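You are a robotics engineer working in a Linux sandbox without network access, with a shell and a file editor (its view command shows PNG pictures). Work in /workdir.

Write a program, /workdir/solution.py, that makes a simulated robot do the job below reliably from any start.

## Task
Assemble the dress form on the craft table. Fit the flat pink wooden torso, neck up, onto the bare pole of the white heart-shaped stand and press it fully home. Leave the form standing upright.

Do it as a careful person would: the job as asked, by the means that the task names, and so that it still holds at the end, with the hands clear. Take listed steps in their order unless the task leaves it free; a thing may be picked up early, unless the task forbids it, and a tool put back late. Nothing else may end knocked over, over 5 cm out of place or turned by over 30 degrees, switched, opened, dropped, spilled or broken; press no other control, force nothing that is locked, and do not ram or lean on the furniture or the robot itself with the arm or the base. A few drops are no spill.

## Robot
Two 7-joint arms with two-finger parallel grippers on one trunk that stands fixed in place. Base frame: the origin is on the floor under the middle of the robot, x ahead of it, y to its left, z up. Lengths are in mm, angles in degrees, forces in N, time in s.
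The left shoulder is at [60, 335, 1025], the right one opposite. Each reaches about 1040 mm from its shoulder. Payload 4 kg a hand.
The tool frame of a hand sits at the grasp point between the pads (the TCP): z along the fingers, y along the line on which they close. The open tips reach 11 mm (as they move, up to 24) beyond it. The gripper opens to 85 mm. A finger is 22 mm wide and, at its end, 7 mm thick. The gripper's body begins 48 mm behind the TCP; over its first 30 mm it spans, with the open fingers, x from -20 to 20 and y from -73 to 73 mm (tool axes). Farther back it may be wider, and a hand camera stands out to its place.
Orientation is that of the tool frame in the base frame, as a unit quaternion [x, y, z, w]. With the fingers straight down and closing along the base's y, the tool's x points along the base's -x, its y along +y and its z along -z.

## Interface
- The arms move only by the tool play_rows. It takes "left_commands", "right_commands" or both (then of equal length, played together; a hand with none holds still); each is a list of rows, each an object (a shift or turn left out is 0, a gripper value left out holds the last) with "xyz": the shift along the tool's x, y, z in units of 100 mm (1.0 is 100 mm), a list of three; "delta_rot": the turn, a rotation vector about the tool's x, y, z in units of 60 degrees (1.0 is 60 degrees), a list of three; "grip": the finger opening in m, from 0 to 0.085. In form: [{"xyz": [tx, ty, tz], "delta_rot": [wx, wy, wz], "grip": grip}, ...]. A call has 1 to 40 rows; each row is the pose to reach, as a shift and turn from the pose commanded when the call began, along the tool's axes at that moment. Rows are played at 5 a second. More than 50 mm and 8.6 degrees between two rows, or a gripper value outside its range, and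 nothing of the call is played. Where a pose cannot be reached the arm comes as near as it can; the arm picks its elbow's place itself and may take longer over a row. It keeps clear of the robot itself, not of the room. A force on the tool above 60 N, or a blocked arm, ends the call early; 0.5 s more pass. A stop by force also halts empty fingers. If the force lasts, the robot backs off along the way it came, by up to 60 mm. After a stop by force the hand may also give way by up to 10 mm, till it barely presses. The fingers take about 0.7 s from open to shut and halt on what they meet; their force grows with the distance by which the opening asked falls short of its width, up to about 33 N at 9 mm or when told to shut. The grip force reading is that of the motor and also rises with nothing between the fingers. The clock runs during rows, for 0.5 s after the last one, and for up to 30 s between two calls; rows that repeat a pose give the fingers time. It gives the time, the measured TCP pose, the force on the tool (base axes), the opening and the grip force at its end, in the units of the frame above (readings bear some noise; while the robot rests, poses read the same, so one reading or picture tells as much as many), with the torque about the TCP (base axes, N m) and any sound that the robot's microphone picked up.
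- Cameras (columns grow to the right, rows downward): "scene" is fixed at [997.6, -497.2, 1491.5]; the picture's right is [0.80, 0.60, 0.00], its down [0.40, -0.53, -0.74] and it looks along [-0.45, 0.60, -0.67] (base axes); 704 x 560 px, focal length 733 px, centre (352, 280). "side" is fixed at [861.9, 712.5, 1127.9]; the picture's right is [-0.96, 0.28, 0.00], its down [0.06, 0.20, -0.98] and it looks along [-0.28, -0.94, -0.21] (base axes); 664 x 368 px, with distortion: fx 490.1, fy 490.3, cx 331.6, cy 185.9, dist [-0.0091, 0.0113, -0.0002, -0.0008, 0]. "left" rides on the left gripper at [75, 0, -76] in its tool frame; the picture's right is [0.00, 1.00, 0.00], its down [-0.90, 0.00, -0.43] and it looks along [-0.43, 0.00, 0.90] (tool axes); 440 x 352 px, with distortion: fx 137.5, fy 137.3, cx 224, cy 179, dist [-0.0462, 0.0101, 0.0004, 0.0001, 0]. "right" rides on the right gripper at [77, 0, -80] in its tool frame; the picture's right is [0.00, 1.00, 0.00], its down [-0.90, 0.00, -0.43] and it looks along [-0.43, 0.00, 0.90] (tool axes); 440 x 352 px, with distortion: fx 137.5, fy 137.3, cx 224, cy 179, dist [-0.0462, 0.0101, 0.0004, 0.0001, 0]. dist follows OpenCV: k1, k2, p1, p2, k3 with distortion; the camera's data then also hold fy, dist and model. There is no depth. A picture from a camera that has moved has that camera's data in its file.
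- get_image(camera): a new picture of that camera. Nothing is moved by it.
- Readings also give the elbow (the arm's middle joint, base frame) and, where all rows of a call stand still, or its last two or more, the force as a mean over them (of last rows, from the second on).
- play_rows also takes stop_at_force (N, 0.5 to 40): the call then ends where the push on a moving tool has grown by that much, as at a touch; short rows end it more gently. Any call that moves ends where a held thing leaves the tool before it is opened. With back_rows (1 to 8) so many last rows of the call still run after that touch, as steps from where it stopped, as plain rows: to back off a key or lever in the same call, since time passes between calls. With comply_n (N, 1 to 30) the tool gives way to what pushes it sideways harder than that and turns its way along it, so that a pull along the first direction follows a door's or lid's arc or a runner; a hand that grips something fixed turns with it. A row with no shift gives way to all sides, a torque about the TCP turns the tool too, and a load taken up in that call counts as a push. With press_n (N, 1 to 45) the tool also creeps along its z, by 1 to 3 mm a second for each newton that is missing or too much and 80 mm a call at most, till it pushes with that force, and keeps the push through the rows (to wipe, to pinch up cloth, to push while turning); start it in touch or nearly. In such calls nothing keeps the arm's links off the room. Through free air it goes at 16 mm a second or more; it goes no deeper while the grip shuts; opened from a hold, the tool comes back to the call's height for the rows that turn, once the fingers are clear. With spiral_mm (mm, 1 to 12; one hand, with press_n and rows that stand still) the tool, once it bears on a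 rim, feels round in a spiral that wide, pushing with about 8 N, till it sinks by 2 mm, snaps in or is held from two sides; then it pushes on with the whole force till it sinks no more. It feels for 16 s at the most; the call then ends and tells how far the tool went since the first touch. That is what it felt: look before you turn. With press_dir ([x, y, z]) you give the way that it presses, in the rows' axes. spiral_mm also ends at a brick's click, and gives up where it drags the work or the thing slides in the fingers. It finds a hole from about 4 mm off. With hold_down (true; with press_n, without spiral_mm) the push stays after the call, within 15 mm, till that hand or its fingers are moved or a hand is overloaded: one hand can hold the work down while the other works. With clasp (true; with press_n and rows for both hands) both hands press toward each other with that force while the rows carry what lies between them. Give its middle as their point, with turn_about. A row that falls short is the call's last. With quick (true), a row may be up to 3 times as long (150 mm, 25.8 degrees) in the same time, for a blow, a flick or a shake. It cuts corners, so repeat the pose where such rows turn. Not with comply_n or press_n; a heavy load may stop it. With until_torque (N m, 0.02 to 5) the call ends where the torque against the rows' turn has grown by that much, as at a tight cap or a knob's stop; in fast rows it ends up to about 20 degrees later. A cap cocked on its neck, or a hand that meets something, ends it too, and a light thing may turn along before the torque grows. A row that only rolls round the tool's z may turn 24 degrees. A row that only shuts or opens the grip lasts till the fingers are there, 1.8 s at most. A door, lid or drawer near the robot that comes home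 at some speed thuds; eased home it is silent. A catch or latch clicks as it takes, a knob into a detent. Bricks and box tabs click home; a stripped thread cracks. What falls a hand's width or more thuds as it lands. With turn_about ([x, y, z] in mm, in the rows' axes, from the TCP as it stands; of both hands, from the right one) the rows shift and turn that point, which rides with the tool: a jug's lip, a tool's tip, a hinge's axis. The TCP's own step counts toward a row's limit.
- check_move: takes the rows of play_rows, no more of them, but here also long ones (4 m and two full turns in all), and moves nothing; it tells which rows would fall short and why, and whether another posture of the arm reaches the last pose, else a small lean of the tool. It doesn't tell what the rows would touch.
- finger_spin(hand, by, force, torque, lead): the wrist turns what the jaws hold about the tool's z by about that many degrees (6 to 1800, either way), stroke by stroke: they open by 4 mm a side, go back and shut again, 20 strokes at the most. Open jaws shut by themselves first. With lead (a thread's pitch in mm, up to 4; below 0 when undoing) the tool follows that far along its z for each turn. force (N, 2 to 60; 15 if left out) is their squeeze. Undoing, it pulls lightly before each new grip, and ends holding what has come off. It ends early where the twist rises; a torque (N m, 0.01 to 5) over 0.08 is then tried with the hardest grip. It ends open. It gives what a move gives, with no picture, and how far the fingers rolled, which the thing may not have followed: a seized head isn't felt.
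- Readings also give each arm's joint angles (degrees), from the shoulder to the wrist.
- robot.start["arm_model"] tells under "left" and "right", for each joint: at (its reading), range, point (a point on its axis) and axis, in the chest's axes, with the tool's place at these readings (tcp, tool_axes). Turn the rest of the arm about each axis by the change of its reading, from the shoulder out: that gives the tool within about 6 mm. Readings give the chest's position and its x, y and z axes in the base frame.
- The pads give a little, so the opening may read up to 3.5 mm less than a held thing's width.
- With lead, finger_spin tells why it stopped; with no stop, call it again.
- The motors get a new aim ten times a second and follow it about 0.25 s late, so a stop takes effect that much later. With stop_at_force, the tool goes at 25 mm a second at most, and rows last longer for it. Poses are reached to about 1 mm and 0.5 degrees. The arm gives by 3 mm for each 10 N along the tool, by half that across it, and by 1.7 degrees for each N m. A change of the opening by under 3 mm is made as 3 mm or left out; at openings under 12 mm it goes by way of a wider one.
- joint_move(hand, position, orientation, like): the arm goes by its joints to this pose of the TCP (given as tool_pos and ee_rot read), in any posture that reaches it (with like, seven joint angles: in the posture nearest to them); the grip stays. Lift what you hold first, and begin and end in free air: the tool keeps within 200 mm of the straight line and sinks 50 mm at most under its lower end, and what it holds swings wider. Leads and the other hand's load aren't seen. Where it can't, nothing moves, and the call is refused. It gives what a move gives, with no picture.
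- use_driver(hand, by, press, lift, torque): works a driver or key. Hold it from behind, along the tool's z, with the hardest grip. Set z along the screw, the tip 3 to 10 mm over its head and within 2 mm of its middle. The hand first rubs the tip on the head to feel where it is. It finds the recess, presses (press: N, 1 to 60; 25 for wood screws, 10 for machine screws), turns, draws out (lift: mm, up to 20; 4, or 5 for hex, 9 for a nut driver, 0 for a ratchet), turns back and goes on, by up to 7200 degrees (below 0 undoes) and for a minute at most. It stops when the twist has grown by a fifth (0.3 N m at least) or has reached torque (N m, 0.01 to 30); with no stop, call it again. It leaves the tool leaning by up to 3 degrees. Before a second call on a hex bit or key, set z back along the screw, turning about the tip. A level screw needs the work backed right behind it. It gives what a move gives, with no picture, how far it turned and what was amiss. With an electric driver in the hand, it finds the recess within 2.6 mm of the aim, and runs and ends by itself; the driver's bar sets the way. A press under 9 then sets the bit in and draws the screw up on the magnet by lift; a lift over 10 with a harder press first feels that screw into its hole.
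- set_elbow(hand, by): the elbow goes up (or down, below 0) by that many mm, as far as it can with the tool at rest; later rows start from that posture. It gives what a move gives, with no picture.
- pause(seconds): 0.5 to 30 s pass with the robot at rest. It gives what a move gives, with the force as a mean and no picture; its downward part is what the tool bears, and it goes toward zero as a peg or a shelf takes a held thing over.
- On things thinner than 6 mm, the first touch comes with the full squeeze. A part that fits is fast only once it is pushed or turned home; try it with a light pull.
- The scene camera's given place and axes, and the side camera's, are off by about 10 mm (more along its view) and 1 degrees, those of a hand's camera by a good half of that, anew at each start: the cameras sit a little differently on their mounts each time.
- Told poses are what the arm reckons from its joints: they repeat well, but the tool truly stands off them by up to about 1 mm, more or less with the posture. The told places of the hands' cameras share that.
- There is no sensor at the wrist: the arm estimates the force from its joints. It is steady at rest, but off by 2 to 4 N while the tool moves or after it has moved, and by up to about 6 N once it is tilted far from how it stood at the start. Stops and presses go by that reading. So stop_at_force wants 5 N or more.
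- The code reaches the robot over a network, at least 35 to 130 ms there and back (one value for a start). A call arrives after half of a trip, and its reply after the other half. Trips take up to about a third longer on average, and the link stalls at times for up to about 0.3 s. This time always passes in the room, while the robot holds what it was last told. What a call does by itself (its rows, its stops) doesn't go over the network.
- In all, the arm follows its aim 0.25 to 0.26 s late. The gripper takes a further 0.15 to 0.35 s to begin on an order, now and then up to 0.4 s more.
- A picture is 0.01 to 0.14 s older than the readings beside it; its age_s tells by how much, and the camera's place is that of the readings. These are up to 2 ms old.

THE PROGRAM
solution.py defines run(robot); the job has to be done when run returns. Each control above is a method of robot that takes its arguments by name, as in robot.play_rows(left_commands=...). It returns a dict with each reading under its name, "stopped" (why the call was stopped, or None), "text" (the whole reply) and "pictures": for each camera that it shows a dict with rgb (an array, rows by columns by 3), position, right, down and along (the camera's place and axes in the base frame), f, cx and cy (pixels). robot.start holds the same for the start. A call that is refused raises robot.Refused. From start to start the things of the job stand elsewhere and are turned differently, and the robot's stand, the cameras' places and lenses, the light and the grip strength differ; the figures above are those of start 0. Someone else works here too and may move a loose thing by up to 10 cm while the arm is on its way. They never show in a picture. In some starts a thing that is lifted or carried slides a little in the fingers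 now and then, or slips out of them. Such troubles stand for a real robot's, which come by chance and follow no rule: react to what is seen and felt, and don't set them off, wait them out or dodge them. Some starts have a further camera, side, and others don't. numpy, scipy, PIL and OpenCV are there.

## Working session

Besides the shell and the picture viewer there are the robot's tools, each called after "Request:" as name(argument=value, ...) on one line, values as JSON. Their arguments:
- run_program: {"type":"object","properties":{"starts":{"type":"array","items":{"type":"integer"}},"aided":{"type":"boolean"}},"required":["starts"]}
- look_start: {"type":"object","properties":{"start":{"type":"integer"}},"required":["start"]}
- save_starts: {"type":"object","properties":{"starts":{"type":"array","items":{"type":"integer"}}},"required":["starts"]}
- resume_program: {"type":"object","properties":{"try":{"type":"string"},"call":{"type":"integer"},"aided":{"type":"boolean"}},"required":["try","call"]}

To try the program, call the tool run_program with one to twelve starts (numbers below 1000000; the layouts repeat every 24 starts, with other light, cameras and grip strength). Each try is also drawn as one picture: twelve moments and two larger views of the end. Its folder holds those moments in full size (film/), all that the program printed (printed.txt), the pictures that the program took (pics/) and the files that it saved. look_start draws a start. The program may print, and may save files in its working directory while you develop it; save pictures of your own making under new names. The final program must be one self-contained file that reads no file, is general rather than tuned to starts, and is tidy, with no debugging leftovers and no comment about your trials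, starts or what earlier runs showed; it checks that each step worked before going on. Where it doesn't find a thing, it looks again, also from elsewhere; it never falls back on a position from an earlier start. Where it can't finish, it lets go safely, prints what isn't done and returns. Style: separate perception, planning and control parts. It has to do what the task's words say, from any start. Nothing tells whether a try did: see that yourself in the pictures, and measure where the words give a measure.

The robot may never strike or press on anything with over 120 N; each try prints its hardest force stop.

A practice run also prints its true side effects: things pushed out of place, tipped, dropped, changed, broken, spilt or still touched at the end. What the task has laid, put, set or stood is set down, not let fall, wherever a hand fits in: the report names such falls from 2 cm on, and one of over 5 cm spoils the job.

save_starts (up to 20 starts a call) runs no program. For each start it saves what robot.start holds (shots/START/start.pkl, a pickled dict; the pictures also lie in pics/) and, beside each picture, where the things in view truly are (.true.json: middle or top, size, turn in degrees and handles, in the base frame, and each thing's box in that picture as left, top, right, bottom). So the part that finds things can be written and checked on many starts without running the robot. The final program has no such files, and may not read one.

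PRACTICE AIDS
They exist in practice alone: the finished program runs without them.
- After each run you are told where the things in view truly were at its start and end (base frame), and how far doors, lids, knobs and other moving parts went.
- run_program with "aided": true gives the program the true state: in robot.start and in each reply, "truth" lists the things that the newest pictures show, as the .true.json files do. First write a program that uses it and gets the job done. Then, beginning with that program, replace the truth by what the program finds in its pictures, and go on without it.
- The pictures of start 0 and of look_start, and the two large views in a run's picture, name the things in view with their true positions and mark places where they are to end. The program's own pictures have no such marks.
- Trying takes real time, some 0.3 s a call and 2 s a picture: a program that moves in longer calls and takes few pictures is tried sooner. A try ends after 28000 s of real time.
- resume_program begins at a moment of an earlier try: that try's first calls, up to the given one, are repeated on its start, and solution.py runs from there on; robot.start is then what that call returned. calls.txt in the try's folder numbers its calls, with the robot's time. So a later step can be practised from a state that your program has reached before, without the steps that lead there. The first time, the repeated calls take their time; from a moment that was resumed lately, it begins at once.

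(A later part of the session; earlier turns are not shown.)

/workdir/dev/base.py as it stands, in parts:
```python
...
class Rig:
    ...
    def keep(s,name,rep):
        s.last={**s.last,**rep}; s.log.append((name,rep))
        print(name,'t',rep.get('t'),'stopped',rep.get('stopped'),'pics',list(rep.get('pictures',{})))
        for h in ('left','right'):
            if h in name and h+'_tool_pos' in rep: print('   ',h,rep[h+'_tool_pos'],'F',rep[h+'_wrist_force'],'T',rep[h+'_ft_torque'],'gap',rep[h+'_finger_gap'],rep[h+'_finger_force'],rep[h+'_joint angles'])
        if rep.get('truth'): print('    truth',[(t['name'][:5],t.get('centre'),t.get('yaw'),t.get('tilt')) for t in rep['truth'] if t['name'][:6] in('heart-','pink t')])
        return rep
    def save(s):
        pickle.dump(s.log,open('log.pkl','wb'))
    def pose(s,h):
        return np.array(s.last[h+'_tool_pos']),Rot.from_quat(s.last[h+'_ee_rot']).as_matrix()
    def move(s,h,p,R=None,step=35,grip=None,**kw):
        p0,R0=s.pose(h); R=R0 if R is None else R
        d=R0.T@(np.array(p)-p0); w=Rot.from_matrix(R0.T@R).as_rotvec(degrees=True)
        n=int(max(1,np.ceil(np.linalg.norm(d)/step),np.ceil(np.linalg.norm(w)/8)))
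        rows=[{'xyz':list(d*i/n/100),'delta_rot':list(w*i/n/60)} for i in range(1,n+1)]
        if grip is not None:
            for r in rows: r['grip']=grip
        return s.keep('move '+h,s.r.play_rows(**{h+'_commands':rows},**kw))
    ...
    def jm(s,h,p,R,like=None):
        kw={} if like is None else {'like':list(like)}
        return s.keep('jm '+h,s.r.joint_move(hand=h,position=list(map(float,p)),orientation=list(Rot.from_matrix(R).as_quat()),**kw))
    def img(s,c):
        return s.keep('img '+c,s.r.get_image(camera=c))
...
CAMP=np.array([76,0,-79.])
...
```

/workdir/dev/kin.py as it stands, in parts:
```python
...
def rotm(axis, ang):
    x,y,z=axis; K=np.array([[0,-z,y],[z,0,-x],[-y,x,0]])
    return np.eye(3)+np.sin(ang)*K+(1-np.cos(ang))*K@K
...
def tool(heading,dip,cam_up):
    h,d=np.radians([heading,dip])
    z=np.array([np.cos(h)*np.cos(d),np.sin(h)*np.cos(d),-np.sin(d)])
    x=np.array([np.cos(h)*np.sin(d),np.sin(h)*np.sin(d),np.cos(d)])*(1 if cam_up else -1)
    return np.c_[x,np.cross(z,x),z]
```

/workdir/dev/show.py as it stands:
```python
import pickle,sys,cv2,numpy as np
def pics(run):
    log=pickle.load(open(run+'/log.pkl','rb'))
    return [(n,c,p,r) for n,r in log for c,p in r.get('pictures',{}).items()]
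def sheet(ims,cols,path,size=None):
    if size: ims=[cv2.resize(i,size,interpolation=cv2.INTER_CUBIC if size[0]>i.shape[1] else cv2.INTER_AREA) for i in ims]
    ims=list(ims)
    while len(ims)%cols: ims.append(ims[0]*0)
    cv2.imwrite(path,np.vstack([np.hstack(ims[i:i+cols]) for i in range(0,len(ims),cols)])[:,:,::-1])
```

```bash
cd /workdir/dev; python3 -c "
from show import *
P=pics('../runs/005_start5')
sheet([p['rgb'] for n,c,p,r in P[5:17] if c in('left','right')],4,'/tmp/a.png')
"; tail -15 ../runs/005_start5/calls.txt | cut -c1-150; grep -v truth ../runs/005_start5/printed.txt | grep -B1 -E "^    right" | sed -n 40,70p | cut -c1-200
```

```text
28 36.4 s play_rows
29 37.5 s play_rows
30 37.6 s get_image
31 38.7 s play_rows
32 40.7 s play_rows
33 41.5 s play_rows
34 43.6 s play_rows
35 43.6 s get_image
36 45.2 s play_rows
37 45.2 s get_image
38 47.6 s play_rows
39 47.6 s get_image
40 50.1 s play_rows
41 50.2 s get_image
42 51.1 s play_rows
    right [724.9, -60.4, 848.8] F [-0.2, -1.7, -0.6] T [0.06, -0.04, 0.14] gap 85.1 0.0 [-22.0, 84.9, -67.5, 107.5, 175.1, 51.3, -104.2]
--
move right t 36.4 stopped None pics []
    right [724.0, 79.9, 902.5] F [-1.7, 1.5, -1.4] T [-0.12, -0.28, -0.05] gap 85.1 0.0 [16.2, 73.2, -74.8, 65.9, 113.1, 77.5, -86.5]
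move right t 37.5 stopped None pics []
    right [723.2, 81.0, 814.5] F [-1.0, -0.6, -1.1] T [-0.14, -0.3, 0.17] gap 50.4 0.0 [16.5, 79.9, -70.2, 68.6, 119.8, 73.9, -94.1]
--
move right t 38.7 stopped None pics []
    right [723.0, 79.6, 789.8] F [-1.8, 0.5, -0.7] T [0.0, -0.35, 0.0] gap 50.4 0.0 [16.6, 81.7, -68.6, 68.8, 121.2, 72.6, -96.0]
move right t 40.7 stopped stopped in row 7 (right hand): the force on the tool changed by as much as was asked; the commanded pose now lies on the row's line, as far along as the tool got pics []
    right [723.0, 79.5, 783.3] F [-1.1, 0.2, 1.2] T [-0.05, -0.11, 0.11] gap 50.4 0.1 [16.3, 82.6, -69.4, 68.7, 122.1, 72.6, -96.0]
move right t 41.5 stopped None pics []
    right [722.9, 79.8, 785.2] F [-2.3, 0.1, -1.7] T [0.05, -0.4, 0.07] gap 50.4 0.1 [16.6, 82.4, -69.2, 68.7, 122.1, 72.9, -95.9]
grip right t 43.6 stopped None pics []
    right [723.1, 80.1, 785.9] F [-2.3, 0.3, 0.6] T [-0.02, -0.44, 0.1] gap 38.4 27.4 [16.7, 82.4, -69.1, 68.7, 122.2, 72.9, -96.1]
--
move right t 45.2 stopped None pics []
    right [723.0, 79.4, 849.8] F [-1.0, -0.2, -1.1] T [0.0, -0.28, -0.02] gap 38.4 27.8 [16.3, 77.1, -72.2, 67.8, 116.7, 75.5, -91.2]
--
move right t 47.6 stopped None pics []
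    right [690.3, 39.6, 959.7] F [0.1, -0.8, -0.9] T [0.23, 0.01, 0.05] gap 38.4 28.0 [10.2, 66.1, -78.2, 76.7, 109.1, 81.6, -88.8]
--
move right t 50.1 stopped None pics []
    right [690.1, 0.1, 980.0] F [-1.8, -0.6, -2.3] T [0.3, -0.32, -0.18] gap 38.4 27.5 [-23.3, 76.8, -93.8, 86.6, 82.1, 39.7, -6.4]
```

View /tmp/a.png

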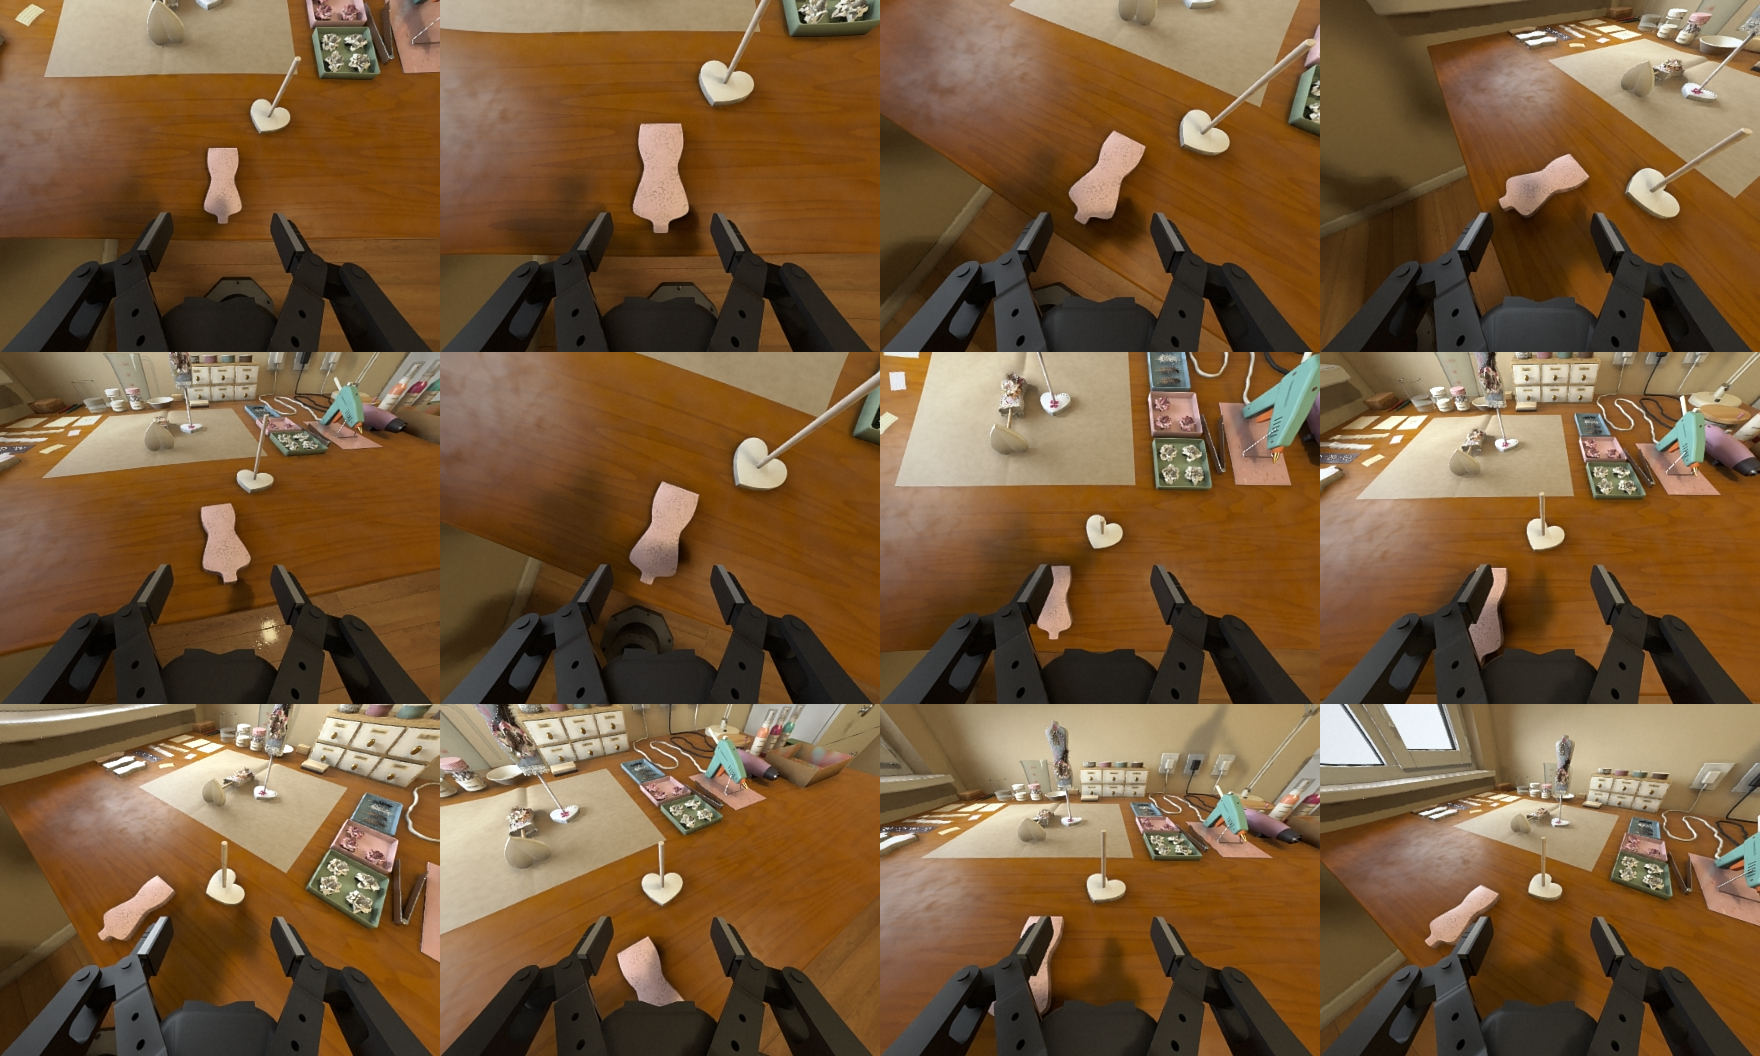

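```bash
cd /workdir/dev; cat > e3.py <<'EOF'
def run(robot):
    g=Rig(robot)
    try:
        p,R=g.pose('right')
        g.move('right',[640,-10,930],tool(90,25,True),step=15); g.img('right')
        p,R=g.pose('right'); d=R@np.array([.707,0,.707]); n=R@np.array([.707,0,-.707])
        B=p+d*57-n*19
        print('B',B,d)
        Rl=tool(-60,20,True)
        for k,dist in enumerate((170,120,90,70)):
            pl=B+d*dist+[0,0,10]-Rl@CAMP
            if k==0: g.jm('left',pl,Rl)
            else: g.move('left',pl,Rl)
            g.img('left')
        g.img('scene'); g.img('side')
    finally:
        g.save()
EOF
cat kin.py base.py e3.py > ../solution.py
```

```text
(no output)
```

Request:
resume_program(try="005_start5", call=42, aided=true)

```text
start 5: the program ran to its end; ended at 60 s after 12 calls; force stops 0; side effects: torso pink is still touched; picture: runs/006_start5/film.png
truly, at the start (base frame, mm): heart-shaped stand middle [836.0, 4.0, 812.0], turned -118.0 degrees; pink torso middle [723.0, 80.0, 766.0], turned -90.0 degrees
truly, at the end (base frame, mm): heart-shaped stand middle [836.0, 4.0, 812.0], turned -118.0 degrees; pink torso middle [640.0, -3.0, 911.0], turned 0.0 degrees; white paper rose middle [956.0, -131.0, 772.0], turned 135.0 degrees; white paper rose middle [955.0, -179.0, 772.0], turned -127.0 degrees; green rose tray middle [980.0, -155.0, 767.0], turned -90.0 degrees; white paper rose middle [1005.0, -130.0, 772.0], turned -171.0 degrees; white paper rose middle [1004.0, -179.0, 772.0], turned -9.0 degrees
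cs []
    truth [('heart', [836.0, 4.0, 812.0], -118.0, 0), ('pink ', [692.0, 3.0, 960.0], -30.0, 99)]
move right t 52.7 stopped None pics []
    right [639.7, -9.7, 930.1] F [0.6, -6.5, -1.0] T [0.56, 0.02, 0.12] gap 38.4 26.9 [-23.5, 99.5, -110.8, 74.8, 59.4, 59.2, 49.4]
    truth [('heart', [836.0, 4.0, 812.0], -118.0, 0), ('pink ', [640.0, -3.0, 912.0], 0.0, 110)]
img right t None stopped None pics ['right']
    truth [('heart', [836.0, 4.0, 812.0], -118.0, 0), ('pink ', [639.0, -3.0, 911.0], 0.0, 110)]
B [639.45194647  50.34802909 931.85569134] [-0.00521836  0.93888092  0.34376356]
jm left t 57.0 stopped None pics []
    left [662.9, 168.9, 902.0] F [4.1, 2.6, 0.0] T [-0.01, 0.39, -0.69] gap 85.1 0.0 [-48.1, 76.9, -68.5, 101.2, -23.6, 11.1, 108.3]
    truth [('heart', [836.0, 4.0, 812.0], -118.0, 0), ('pink ', [640.0, -3.0, 911.0], 0.0, 110)]
img left t None stopped None pics ['left']
    truth [('heart', [836.0, 4.0, 812.0], -118.0, 0), ('pink ', [640.0, -3.0, 911.0], 0.0, 110)]
move left t 58.0 stopped None pics []
    left [662.6, 120.1, 884.1] F [1.1, 1.1, 1.3] T [0.18, 0.28, -0.19] gap 85.1 0.0 [-43.1, 81.0, -70.4, 102.6, -22.6, 2.8, 108.7]
    truth [('heart', [836.0, 4.0, 812.0], -118.0, 0), ('pink ', [640.0, -3.0, 911.0], 0.0, 110)]
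img left t None stopped None pics ['left']
    truth [('heart', [836.0, 4.0, 812.0], -118.0, 0), ('pink ', [640.0, -3.0, 911.0], 0.0, 110)]
move left t 58.8 stopped None pics []
    left [663.2, 94.0, 874.9] F [3.2, 1.3, 0.0] T [0.07, 0.37, -0.35] gap 85.1 0.1 [-40.1, 83.3, -71.3, 102.7, -21.8, -1.2, 108.6]
    truth [('heart', [836.0, 4.0, 812.0], -118.0, 0), ('pink ', [640.0, -3.0, 911.0], 0.0, 110)]
img left t None stopped None pics ['left']
    truth [('heart', [836.0, 4.0, 812.0], -118.0, 0), ('pink ', [640.0, -3.0, 911.0], 0.0, 110)]
move left t 59.6 stopped None pics []
    left [663.1, 73.6, 867.4] F [2.7, 1.9, 3.0] T [0.19, 0.57, -0.43] gap 85.1 0.0 [-37.8, 84.8, -71.7, 102.4, -21.0, -3.5, 108.5]
    truth [('heart', [836.0, 4.0, 812.0], -118.0, 0), ('pink ', [640.0, -3.0, 911.0], 0.0, 110)]
img left t None stopped None pics ['left']
    truth [('heart', [836.0, 4.0, 812.0], -118.0, 0), ('pink ', [640.0, -3.0, 911.0], 0.0, 110)]
img scene t None stopped None pics ['scene']
    truth [('heart', [836.0, 4.0, 812.0], -118.0, 0), ('pink ', [640.0, -3.0, 911.0], 0.0, 110)]
img side t None stopped None pics ['side']
    truth [('heart', [836.0, 4.0, 812.0], -118.0, 0), ('pink ', [640.0, -3.0, 911.0], 0.0, 110)]
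```

```bash
cd /workdir/dev; python3 -c "
from show import *
P=[p['rgb'] for n,c,p,r in pics('../runs/006_start5') if c=='left'][-2:]
sheet([P[0],P[1],P[0][80:168,120:230],P[1][70:158,115:225]],2,'/tmp/a.png',(660,528))
"
```

```text
(no output)
```

View /tmp/a.png

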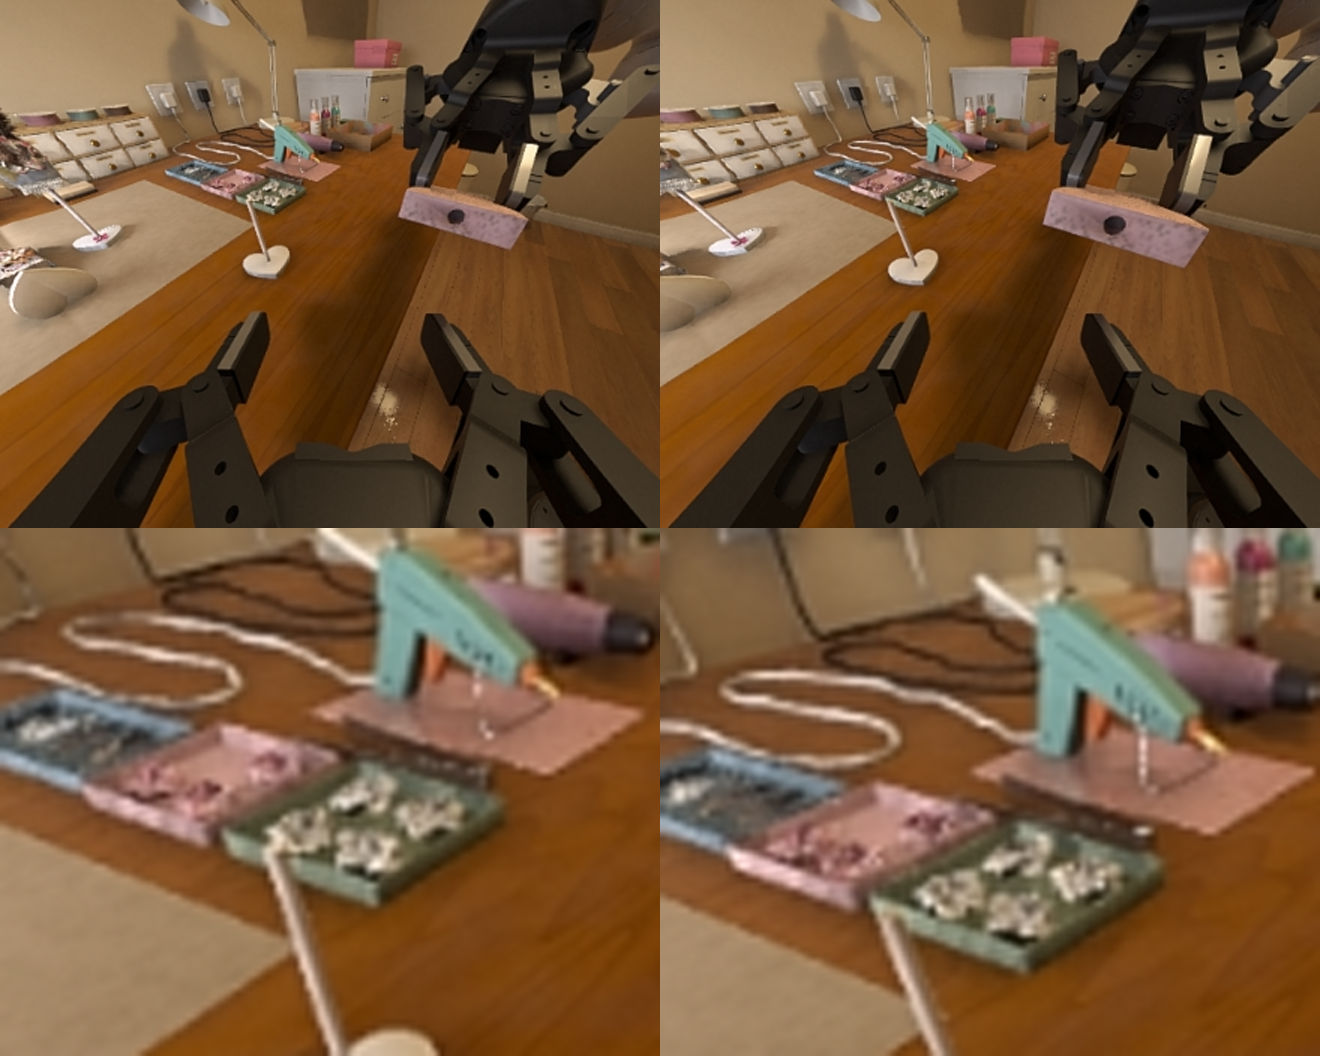

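```bash
cd /workdir/dev; cat > calib.py <<'EOF'
from show import *
from scipy.spatial.transform import Rotation as Rot
from scipy.optimize import least_squares
def camRt(p,x):
    R=np.c_[p['right'],p['down'],p['along']]; R=Rot.from_matrix(R).as_matrix()
    return R@Rot.from_rotvec(x[3:6],degrees=True).as_matrix(), p['position']+R@x[:3]
def proj(p,x,P):
    R,t=camRt(p,x); q=(P-t)@R; a=q[...,0]/q[...,2]; b=q[...,1]/q[...,2]
    k1,k2,p1,p2,k3=p['dist']; r=a*a+b*b; s=1+k1*r+k2*r*r
    return np.stack([(a*s+2*p1*a*b+p2*(r+2*a*a))*p['f']+p['cx'],(b*s+p1*(r+2*b*b)+2*p2*a*b)*p['fy']+p['cy']],-1)
def rect(p,x,z,x0,x1,y0,y1,res):
    X,Y=np.meshgrid(np.arange(x0,x1,res),np.arange(y0,y1,res))
    uv=proj(p,x,np.stack([X,Y,X*0+z],-1)).astype('f4')
    return cv2.remap(p['rgb'],uv[...,0],uv[...,1],cv2.INTER_CUBIC),uv
if __name__=='__main__':
    P=[p for n,c,p,r in pics('../runs/005_start5')[4:17]]
    x=np.zeros(8)
    for it in range(3):
        obs=[]
        ims=[rect(p,x,760,640,1100,-150,300,1.) for p in P]
        hp=[]
        for im,uv in ims:
            g=np.log(im[...,1].astype('f4')+10); ok=(im[...,0]>70)&(im[...,2]<0.45*im[...,0])&(uv[...,1]<205)
            ok=cv2.erode(ok.astype('u1'),np.ones((9,9)))
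            hp.append((cv2.GaussianBlur(g,(0,0),1.2)-cv2.GaussianBlur(g,(0,0),4),ok,uv))
        for i in range(len(P)):
            for j in range(i+1,len(P)):
                for cy in range(40,410,25):
                    for cx in range(40,420,25):
                        r=22;m=6
                        if hp[i][1][cy-r:cy+r,cx-r:cx+r].min()==0 or hp[j][1][cy-r:cy+r,cx-r:cx+r].min()==0: continue
                        c=cv2.matchTemplate(hp[j][0][cy-r-m:cy+r+m,cx-r-m:cx+r+m],hp[i][0][cy-r:cy+r,cx-r:cx+r],cv2.TM_CCOEFF_NORMED)
                        a,b=np.unravel_index(c.argmax(),c.shape)
                        if c.max()<0.7 or not(0<a<2*m and 0<b<2*m): continue
                        H=-np.array([[c[a,b+1]+c[a,b-1]-2*c[a,b],(c[a+1,b+1]+c[a-1,b-1]-c[a+1,b-1]-c[a-1,b+1])/4],[0,c[a+1,b]+c[a-1,b]-2*c[a,b]]]);H[1,0]=H[0,1]
                        if np.linalg.eigvalsh(H)[0]<0.004: continue
                        d=np.linalg.solve(H,[(c[a,b+1]-c[a,b-1])/2,(c[a+1,b]-c[a-1,b])/2])+[b-m,a-m]
                        A=np.array([640+cx,-150+cy,760.])
                        obs.append((i,j,proj(P[i],x,A),proj(P[j],x,A+[d[0],d[1],0]),np.linalg.cholesky(H).T))
        def ray(p,uv):
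            K=np.array([[p['f'],0,p['cx']],[0,p['fy'],p['cy']],[0,0,1]])
            return np.r_[cv2.undistortPointsIter(uv.reshape(1,1,2),K,p['dist'],None,None,(3,50,1e-9)).ravel(),1]
        I=np.array([o[0] for o in obs]);J=np.array([o[1] for o in obs])
        ri=np.array([ray(P[o[0]],o[2]) for o in obs]);rj=np.array([ray(P[o[1]],o[3]) for o in obs]);W=np.array([o[4] for o in obs])
        def res(x):
            Rt=[camRt(p,x) for p in P];Rs=np.array([a for a,b in Rt]);ts=np.array([b for a,b in Rt])
            def hit(I,r):
                d=np.einsum('nij,nj->ni',Rs[I],r);return (ts[I]+d*((760+x[6]-ts[I,2])/d[:,2])[:,None])[:,:2]
            return np.r_[np.einsum('nij,nj->ni',W,hit(I,ri)-hit(J,rj)).ravel()*3,x[:3]/20,x[3:6]/3,x[6:]/1]
        s=least_squares(res,x,loss='soft_l1',f_scale=0.3); x=s.x
        print(len(obs),x.round(2),np.median(np.abs(s.fun)))
    np.save('x5.npy',x)
    sheet([rect(p,x,772,655,795,40,120,0.3)[0] for p in P[1:7]]+[cv2.resize(rect(p,x,770,766,906,-36,44,0.3)[0],(467,267)) for p in [P[i] for i in (1,2,3,4,6,7)]],3,'/tmp/a.png')
EOF
python3 calib.py
```

```text
1250 [ 1.15 -5.49 -1.78 -0.18  0.09 -0.35  0.82  0.  ] 0.4636327859715794
1360 [ 1.41 -5.85 -1.77 -0.17  0.08 -0.33  0.9   0.  ] 0.462578107050833
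1360 [ 1.4  -5.94 -1.86 -0.17  0.07 -0.32  1.    0.  ] 0.46466587735706705
```

View /tmp/a.png

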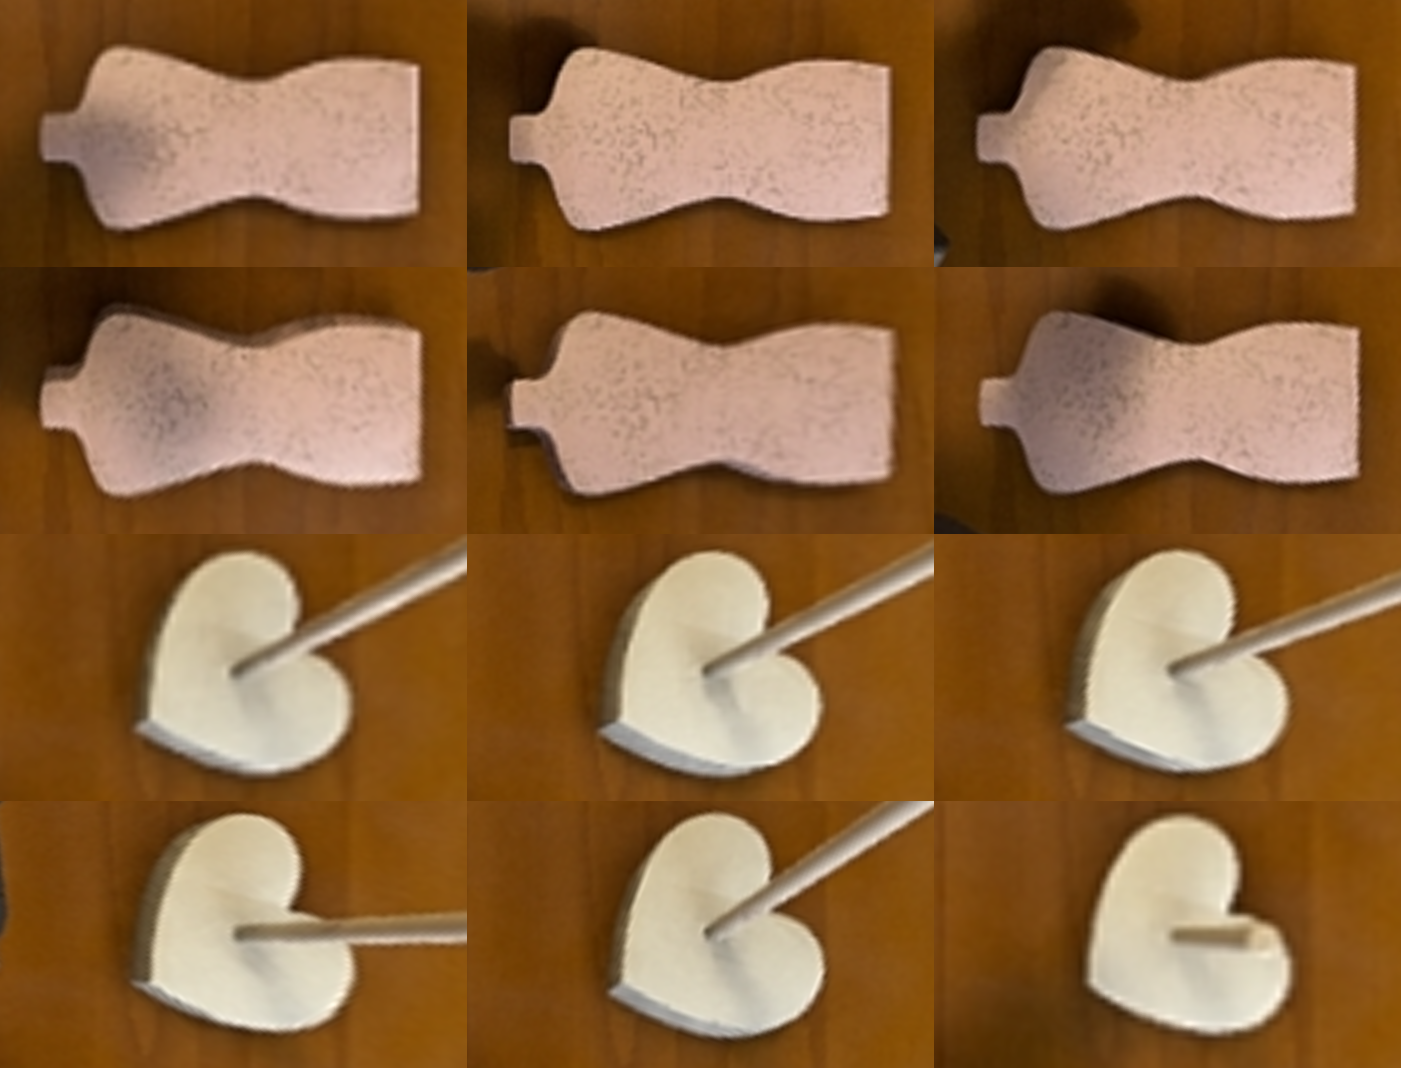

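```bash
cd /workdir/dev; cat > e4.py <<'EOF'
def run(robot):
    g=Rig(robot)
    try:
        R=tool(0,45,True)
        g.move('right',[720,0,960],R@rotm([0,0,1],np.radians(-90)))
        R=tool(0,45,False)
        g.move('right',[720,0,960],R); g.img('right')
        g.move('right',[817,5,940],R); g.img('right')
        g.move('right',[817,5,927],R,step=5); g.img('right')
        Rl=tool(-70,20,True)
        g.jm('left',np.array([830,160,930])-Rl@CAMP,Rl); g.img('left')
        g.move('right',[817,5,927],R,step=5); g.img('right'); g.img('left')
        rep=g.move('right',[817,5,912],R,step=1,stop_at_force=5); g.img('right'); g.img('left')
        dn=R.T@[0,0,-1]
        rep=g.keep('spiral right',robot.play_rows(right_commands=[{}]*5,press_n=15,spiral_mm=4,press_dir=list(dn))); print(rep['text'][:600])
        g.img('right'); g.img('left')
    finally:
        g.save()
EOF
sed -i 's/^        if rep.get(.truth.): print/        if rep.get("truth") and "img" not in name: print/; s/^        print(name,.t./        if "img" not in name: print(name,"t"/' base.py
cat kin.py base.py e4.py > ../solution.py
```

```text
(no output)
```

Request:
resume_program(try="005_start5", call=39, aided=true)

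```text
start 5: the program ran to its end; ended at 85 s after 18 calls; force stops 0; side effects: none; picture: runs/007_start5/film.png
truly, at the start (base frame, mm): heart-shaped stand middle [836.0, 4.0, 812.0], turned -118.0 degrees; pink torso middle [723.0, 80.0, 766.0], turned -90.0 degrees
truly, at the end (base frame, mm): heart-shaped stand middle [841.0, 6.0, 812.0], turned -124.0 degrees; pink torso middle [865.0, -58.0, 771.0], turned -105.0 degrees; white paper rose middle [956.0, -131.0, 772.0], turned 135.0 degrees; white paper rose middle [955.0, -179.0, 772.0], turned -127.0 degrees; green rose tray middle [980.0, -155.0, 767.0], turned -90.0 degrees; white paper rose middle [1005.0, -130.0, 772.0], turned -171.0 degrees; white paper rose middle [1004.0, -179.0, 772.0], turned -9.0 degrees; pearl-trimmed dress form middle [1133.0, 111.0, 872.0], turned -102.0 degrees; peach-rose dress form middle [1111.0, 199.0, 779.0], turned -83.0 degrees; pink paper rose middle [1080.0, -130.0, 772.0], turned 18.0 degrees; kraft paper sheet middle [1146.0, 190.0, 761.0], its own corners [[936.0, 427.0, 760.0], [935.0, -62.0, 760.0], [1356.0, -62.0, 760.0], [1357.0, 426.0, 760.0]], 100% lying open; small craft tongs middle [1032.0, -230.0, 766.0], turned 0.0 degrees; pink paper rose middle [1080.0, -180.0, 772.0], turned -136.0 degrees; pink rose tray middle [1105.0, -155.0, 767.0], turned -90.0 degrees; pink paper rose middle [1129.0, -131.0, 772.0], turned -88.0 degrees; silicone mat middle [1045.0, -330.0, 761.0], turned -90.0 degrees
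e tool; the commanded pose is now the measured one pics []
    right [719.6, -0.4, 959.8] F [-1.0, -1.4, 1.0] T [0.15, -0.03, 0.26] gap 18.1 1.4 [7.0, 58.9, -65.6, 77.6, 100.0, 68.6, 92.3]
    truth [('heart', [836.0, 4.0, 812.0], -118.0, 0), ('pink ', [864.0, -58.0, 772.0], -106.0, 92)]
move right t 54.8 stopped None pics []
    right [816.6, 5.2, 939.4] F [-3.4, 0.4, -2.2] T [-0.15, -0.66, -0.1] gap 0.0 22.7 [11.0, 67.6, -64.0, 55.4, 99.2, 63.8, 108.2]
    truth [('heart', [836.0, 4.0, 812.0], -118.0, 0), ('pink ', [864.0, -58.0, 771.0], -104.0, 92)]
move right t 56.0 stopped None pics []
    right [817.1, 4.8, 926.9] F [0.0, 0.2, 0.8] T [0.1, 0.08, 0.15] gap 0.0 22.7 [10.8, 68.2, -63.1, 56.5, 100.1, 62.8, 106.5]
    truth [('heart', [836.0, 4.0, 812.0], -118.0, 0), ('pink ', [864.0, -58.0, 771.0], -104.0, 92)]
jm left t 60.7 stopped None pics []
    left [846.8, 114.5, 831.4] F [2.9, 1.6, 0.7] T [0.05, 0.27, -0.41] gap 85.1 0.0 [-7.9, 81.7, -10.9, 37.5, -68.0, 64.0, 112.9]
    truth [('heart', [836.0, 4.0, 812.0], -118.0, 0), ('pink ', [864.0, -58.0, 771.0], -104.0, 92)]
move right t 61.5 stopped None pics []
    right [817.3, 4.8, 927.5] F [0.3, 0.2, -0.7] T [0.08, 0.0, 0.07] gap 0.0 22.7 [10.8, 68.2, -63.1, 56.5, 100.1, 62.8, 106.5]
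    truth [('heart', [836.0, 4.0, 812.0], -118.0, 0), ('pink ', [864.0, -58.0, 771.0], -104.0, 92)]
move right t 65.3 stopped None pics []
    right [816.7, 5.0, 911.4] F [-0.2, -0.2, -2.2] T [0.01, -0.33, 0.29] gap 0.0 22.8 [10.6, 69.0, -62.3, 57.4, 100.7, 61.5, 104.8]
    truth [('heart', [836.0, 4.0, 812.0], -118.0, 0), ('pink ', [864.0, -58.0, 771.0], -104.0, 92)]
spiral right t 84.6 stopped None pics []
    right [814.4, 3.9, 831.6] F [-0.2, -1.2, 1.1] T [0.04, 0.06, 0.27] gap 0.0 23.2 [11.1, 73.3, -54.9, 63.5, 109.8, 56.0, 90.8]
    truth [('heart', [841.0, 6.0, 812.0], -124.0, 0), ('pink ', [865.0, -58.0, 771.0], -105.0, 92)]
t: 84.6
left_tool_pos: [846.9, 114.7, 831.7]
left_ee_rot: [0.67, -0.472, 0.469, 0.329]
left_wrist_force: [2.8, 1.9, 0.4]
left_mean force: [2.87, 1.8, 0.53]
left_ft_torque: [0.01, 0.2, -0.37]
left_finger_gap: 85.1
left_finger_force: 0.2
left_joint angles: [-7.9, 81.7, -10.9, 37.6, -67.9, 64.0, 113.0]
left_elbow: [471.0, 392.9, 1086.9]
right_tool_pos: [814.4, 3.9, 831.6]
right_ee_rot: [0.002, 0.915, 0.002, 0.404]
right_wrist_force: [-0.2, -1.2, 1.1]
right_mean force: [-0.51, -0.69, 1.83]
right_ft_torque: [0.04, 0.06, 0.27]
right_finger_gap: 0.0
right_finger_force: 23.2
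right_joint angles: [11.1,
```

```bash
cd /workdir; head -8 runs/007_start5/printed.txt | cut -c1-300
```

```text
start t 47.6 stopped None pics ['right']
    truth [('heart', [836.0, 4.0, 812.0], -118.0, 0), ('pink ', [691.0, 39.0, 940.0], -90.0, 90)]
move right t 50.6 stopped None pics []
    right [720.4, 0.4, 960.0] F [-0.7, -0.2, -1.0] T [-0.03, -0.1, 0.07] gap 38.4 27.0 [5.8, 61.7, -70.9, 77.5, 103.7, 72.2, 2.9]
    truth [('heart', [836.0, 4.0, 812.0], -118.0, 0), ('pink ', [730.0, -14.0, 949.0], 0.0, 60)]
move right t 53.6 stopped stopped in row 12 (right hand): the held thing left the tool; the commanded pose is now the measured one pics []
    right [719.6, -0.4, 959.8] F [-1.0, -1.4, 1.0] T [0.15, -0.03, 0.26] gap 18.1 1.4 [7.0, 58.9, -65.6, 77.6, 100.0, 68.6, 92.3]
    truth [('heart', [836.0, 4.0, 812.0], -118.0, 0), ('pink ', [864.0, -58.0, 772.0], -106.0, 92)]
```

```bash
cd /workdir/dev; cat > e5.py <<'EOF'
def inhand(g,h,rep):
    for t in rep.get('truth',[]):
        if t['name']=='pink torso':
            p,R=g.pose(h); print('      inhand',(R.T@(np.array(t['centre'])-p)).round(1),t['yaw'],t['tilt'],rep[h+'_finger_gap'])
def run(robot):
    g=Rig(robot)
    try:
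        R=tool(0,45,True)
        for a in range(0,181,20):
            rep=g.move('right',[720,0,960],R@rotm([0,0,1],np.radians(-a))); inhand(g,'right',rep)
        R=tool(0,45,False)
        g.img('right')
        if g.last['right_finger_gap']<30: return
        g.move('right',[817,5,940],R); g.img('right')
        g.move('right',[817,5,927],R,step=5); g.img('right')
        Rl=tool(-70,20,True)
        g.jm('left',np.array([830,160,930])-Rl@CAMP,Rl); g.img('left')
        rep=g.move('right',[817,5,927],R,step=5); g.img('right'); g.img('left'); inhand(g,'right',rep)
    finally:
        g.save()
EOF
cat kin.py base.py e5.py > ../solution.py
```

```text
(no output)
```

Request:
resume_program(try="005_start5", call=39, aided=true)

```text
start 5: the program ran to its end; ended at 67 s after 20 calls; force stops 0; side effects: torso pink is still touched; picture: runs/008_start5/film.png
truly, at the start (base frame, mm): heart-shaped stand middle [836.0, 4.0, 812.0], turned -118.0 degrees; pink torso middle [723.0, 80.0, 766.0], turned -90.0 degrees
truly, at the end (base frame, mm): heart-shaped stand middle [836.0, 4.0, 812.0], turned -118.0 degrees; pink torso middle [838.0, 5.0, 925.0], turned 87.0 degrees; white paper rose middle [956.0, -131.0, 772.0], turned 135.0 degrees; white paper rose middle [955.0, -179.0, 772.0], turned -127.0 degrees; white paper rose middle [1005.0, -130.0, 772.0], turned -171.0 degrees; green rose tray middle [980.0, -155.0, 767.0], turned -90.0 degrees; pearl-trimmed dress form middle [1133.0, 111.0, 872.0], turned -102.0 degrees; peach-rose dress form middle [1111.0, 199.0, 779.0], turned -83.0 degrees; white paper rose middle [1004.0, -179.0, 772.0], turned -9.0 degrees; kraft paper sheet middle [1146.0, 190.0, 761.0],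 its own corners [[936.0, 427.0, 760.0], [935.0, -62.0, 760.0], [1356.0, -62.0, 760.0], [1357.0, 426.0, 760.0]], 100% lying open; pink paper rose middle [1080.0, -130.0, 772.0], turned 18.0 degrees; small craft tongs middle [1032.0, -230.0, 766.0], turned 0.0 degrees; pink paper rose middle [1080.0, -180.0, 772.0], turned -136.0 degrees; pink rose tray middle [1105.0, -155.0, 767.0], turned -90.0 degrees; pink paper rose middle [1129.0, -131.0, 772.0], turned -88.0 degrees; glue gun middle [1052.0, -330.0, 809.0], turned 180.0 degrees
7]
    truth [('heart', [836.0, 4.0, 812.0], -118.0, 0), ('pink ', [733.0, -15.0, 950.0], 11.0, 53)]
      inhand [-14.7  -0.6  15.7] 11.0 53 37.6
move right t 55.5 stopped None pics []
    right [719.8, -0.1, 960.3] F [-0.3, 0.5, -1.0] T [0.06, -0.11, 0.05] gap 37.6 25.7 [6.3, 60.4, -68.6, 77.4, 101.9, 70.6, 32.4]
    truth [('heart', [836.0, 4.0, 812.0], -118.0, 0), ('pink ', [735.0, -13.0, 954.0], 36.0, 41)]
      inhand [-14.4  -1.   15.2] 36.0 41 37.6
move right t 56.6 stopped None pics []
    right [719.0, 0.6, 959.8] F [-0.5, 0.7, -1.1] T [0.06, -0.17, -0.02] gap 37.6 25.8 [7.0, 60.0, -67.5, 76.9, 100.9, 70.6, 52.7]
    truth [('heart', [836.0, 4.0, 812.0], -118.0, 0), ('pink ', [737.0, -10.0, 957.0], 56.0, 27)]
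      inhand [-15.   -1.1  14.7] 56.0 27 37.6
move right t 57.9 stopped None pics []
    right [720.4, -0.3, 960.4] F [0.9, -1.2, -0.5] T [0.15, 0.17, 0.25] gap 37.6 25.9 [6.9, 59.5, -66.6, 77.3, 100.8, 69.6, 72.1]
    truth [('heart', [836.0, 4.0, 812.0], -118.0, 0), ('pink ', [740.0, -6.0, 959.0], 73.0, 14)]
      inhand [-14.   -0.9  14.9] 73.0 14 37.6
move right t 59.2 stopped None pics []
    right [720.3, 0.8, 959.1] F [-1.3, 0.0, -0.1] T [0.06, -0.18, 0.15] gap 37.6 25.5 [7.0, 59.0, -65.7, 77.4, 100.0, 68.5, 92.3]
    truth [('heart', [836.0, 4.0, 812.0], -118.0, 0), ('pink ', [741.0, 0.0, 958.0], 88.0, 2)]
      inhand [-13.9  -0.9  15.4] 88.0 2 37.6
move right t 60.4 stopped None pics []
    right [816.5, 4.7, 941.4] F [-0.5, -0.9, 0.0] T [0.18, -0.07, 0.13] gap 37.6 25.0 [10.7, 67.5, -64.4, 55.8, 99.5, 63.7, 108.0]
    truth [('heart', [836.0, 4.0, 812.0], -118.0, 0), ('pink ', [837.0, 4.0, 940.0], 88.0, 2)]
move right t 61.6 stopped None pics []
    right [817.9, 4.2, 926.0] F [-1.5, -0.8, -1.2] T [0.01, -0.23, 0.21] gap 37.6 25.0 [10.6, 68.4, -63.4, 56.5, 100.3, 62.6, 106.6]
    truth [('heart', [836.0, 4.0, 812.0], -118.0, 0), ('pink ', [839.0, 3.0, 925.0], 88.0, 2)]
jm left t 66.5 stopped None pics []
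    left [846.6, 114.8, 831.2] F [1.9, 0.8, 0.3] T [0.01, 0.3, -0.32] gap 85.1 0.1 [-8.3, 81.4, -12.2, 38.6, -67.0, 62.9, 113.3]
    truth [('heart', [836.0, 4.0, 812.0], -118.0, 0), ('pink ', [839.0, 3.0, 926.0], 88.0, 2)]
move right t 67.3 stopped None pics []
    right [817.1, 5.7, 926.5] F [-1.4, -0.8, -1.9] T [0.03, -0.27, 0.11] gap 37.6 25.3 [11.3, 68.3, -62.9, 56.2, 100.5, 63.2, 106.0]
    truth [('heart', [836.0, 4.0, 812.0], -118.0, 0), ('pink ', [838.0, 5.0, 925.0], 87.0, 2)]
      inhand [-13.7  -0.5  15.9] 87.0 2 37.6
```

```bash
cd /workdir; grep -E "inhand|left the" runs/008_start5/printed.txt | cut -c1-200
```

```text
      inhand [-14.7   0.6  14.7] -90.0 88 37.6
      inhand [-14.4   1.   15.1] -76.0 86 37.6
      inhand [-15.    0.   15.4] -60.0 82 37.6
      inhand [-15.2  -0.1  15.3] -41.0 74 37.6
      inhand [-14.7  -0.2  14.8] -16.0 64 37.6
      inhand [-14.7  -0.6  15.7] 11.0 53 37.6
      inhand [-14.4  -1.   15.2] 36.0 41 37.6
      inhand [-15.   -1.1  14.7] 56.0 27 37.6
      inhand [-14.   -0.9  14.9] 73.0 14 37.6
      inhand [-13.9  -0.9  15.4] 88.0 2 37.6
      inhand [-13.7  -0.5  15.9] 87.0 2 37.6
```

```bash
cd /workdir/dev; tail -3 ../runs/008_start5/calls.txt; cat > e6.py <<'EOF'
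def run(robot):
    g=Rig(robot)
    try:
        R=tool(0,45,False)
        g.img('right'); g.img('left')
        rep=g.move('right',[817,5,912],R,step=1,stop_at_force=5); g.img('right'); g.img('left')
        dn=R.T@[0,0,-1]
        rep=g.keep('spiral right',robot.play_rows(right_commands=[{}]*5,press_n=15,spiral_mm=4,press_dir=list(dn))); print([ (k,v) for k,v in rep.items() if k[:4] not in('left','righ','trut','text','ches')]); print(rep['text'][-300:])
        g.img('right'); g.img('left')
    finally:
        g.save()
EOF
cat kin.py base.py e6.py > ../solution.py
```

```text
57 67.3 s play_rows
58 67.4 s get_image
59 67.5 s get_image
```

Request:
resume_program(try="008_start5", call=59, aided=true)

```text
start 5: the program ran to its end; ended at 80 s after 8 calls; force stops 0; side effects: none; picture: runs/009_start5/film.png
truly, at the start (base frame, mm): heart-shaped stand middle [836.0, 4.0, 812.0], turned -118.0 degrees; pink torso middle [723.0, 80.0, 766.0], turned -90.0 degrees
truly, at the end (base frame, mm): heart-shaped stand middle [837.0, 4.0, 812.0], turned -118.0 degrees; pink torso middle [861.0, 59.0, 766.0], turned 59.0 degrees; white paper rose middle [956.0, -131.0, 772.0], turned 135.0 degrees; white paper rose middle [955.0, -179.0, 772.0], turned -127.0 degrees; white paper rose middle [1005.0, -130.0, 772.0], turned -171.0 degrees; green rose tray middle [980.0, -155.0, 767.0], turned -90.0 degrees; pearl-trimmed dress form middle [1133.0, 111.0, 872.0], turned -102.0 degrees; peach-rose dress form middle [1111.0, 199.0, 779.0], turned -83.0 degrees; white paper rose middle [1004.0, -179.0, 772.0], turned -9.0 degrees; kraft paper sheet middle [1146.0, 190.0, 761.0], its own corners [[935.0, 427.0, 760.0], [935.0, -62.0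, 760.0], [1356.0, -62.0, 760.0], [1357.0, 426.0, 760.0]], 100% lying open; pink paper rose middle [1080.0, -130.0, 772.0], turned 18.0 degrees; small craft tongs middle [1032.0, -230.0, 766.0], turned 0.0 degrees; pink paper rose middle [1080.0, -180.0, 772.0], turned -136.0 degrees; pink rose tray middle [1105.0, -155.0, 767.0], turned -90.0 degrees; pink paper rose middle [1129.0, -131.0, 772.0], turned -88.0 degrees; glue gun middle [1052.0, -330.0, 809.0], turned 180.0 degrees
start t 67.3 stopped None pics ['left']
    truth [('heart', [836.0, 4.0, 812.0], -118.0, 0), ('pink ', [838.0, 4.0, 926.0], 85.0, 2)]
move right t 70.3 stopped stopped in row 12 (right hand): the force on the tool changed by as much as was asked; the commanded pose now lies on the row's line, as far along as the tool got pics []
    right [816.3, 5.9, 921.7] F [-0.1, 0.4, 0.3] T [-0.05, -0.13, 0.04] gap 37.2 24.5 [11.4, 68.4, -62.1, 56.7, 100.7, 62.7, 105.0]
    truth [('heart', [836.0, 4.0, 812.0], -118.0, 0), ('pink ', [838.0, 5.0, 921.0], 84.0, 2)]
spiral right t 79.5 stopped stopped in row 5 (right hand): the held thing left the tool; the commanded pose is now the measured one pics []
    right [819.3, 3.7, 912.0] F [-2.6, 1.0, 1.2] T [-0.1, -0.12, 0.05] gap 0.0 1.4 [11.7, 68.8, -60.7, 55.6, 99.1, 61.9, 105.7]
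    truth [('heart', [837.0, 4.0, 812.0], -118.0, 0), ('pink ', [862.0, 59.0, 768.0], 60.0, 90)]
[('stopped', 'stopped in row 5 (right hand): the held thing left the tool; the commanded pose is now the measured one'), ('t', 79.5), ('the right tool went since the first touch', [2.9, -2.4, -9.3]), ('heard', 'thud'), ('stopped in row 5 (right hand)', 'the held thing left the tool; the commanded pose is now the measured one'), ('pictures', {})]
l's z of: [310.0, -70.0]
the right tool went since the first touch: [2.9, -2.4, -9.3]
chest position: [0.1, 0.1, 1024.8]
chest axes: [[1.0, 0.0, 0.0], [0.0, 1.0, 0.0], [0.0, 0.0, 1.0]]
heard: thud
stopped in row 5 (right hand): the held thing left the tool; the commanded pose is now the measured one
```

```bash
cd /workdir/dev; python3 -c "
from show import *
P=[p['rgb'] for n,c,p,r in pics('../runs/009_start5') if c in('left','right')][-6:]
sheet(P[0::2]+P[1::2],3,'/tmp/a.png',(660,528))
"
```

```text
(no output)
```

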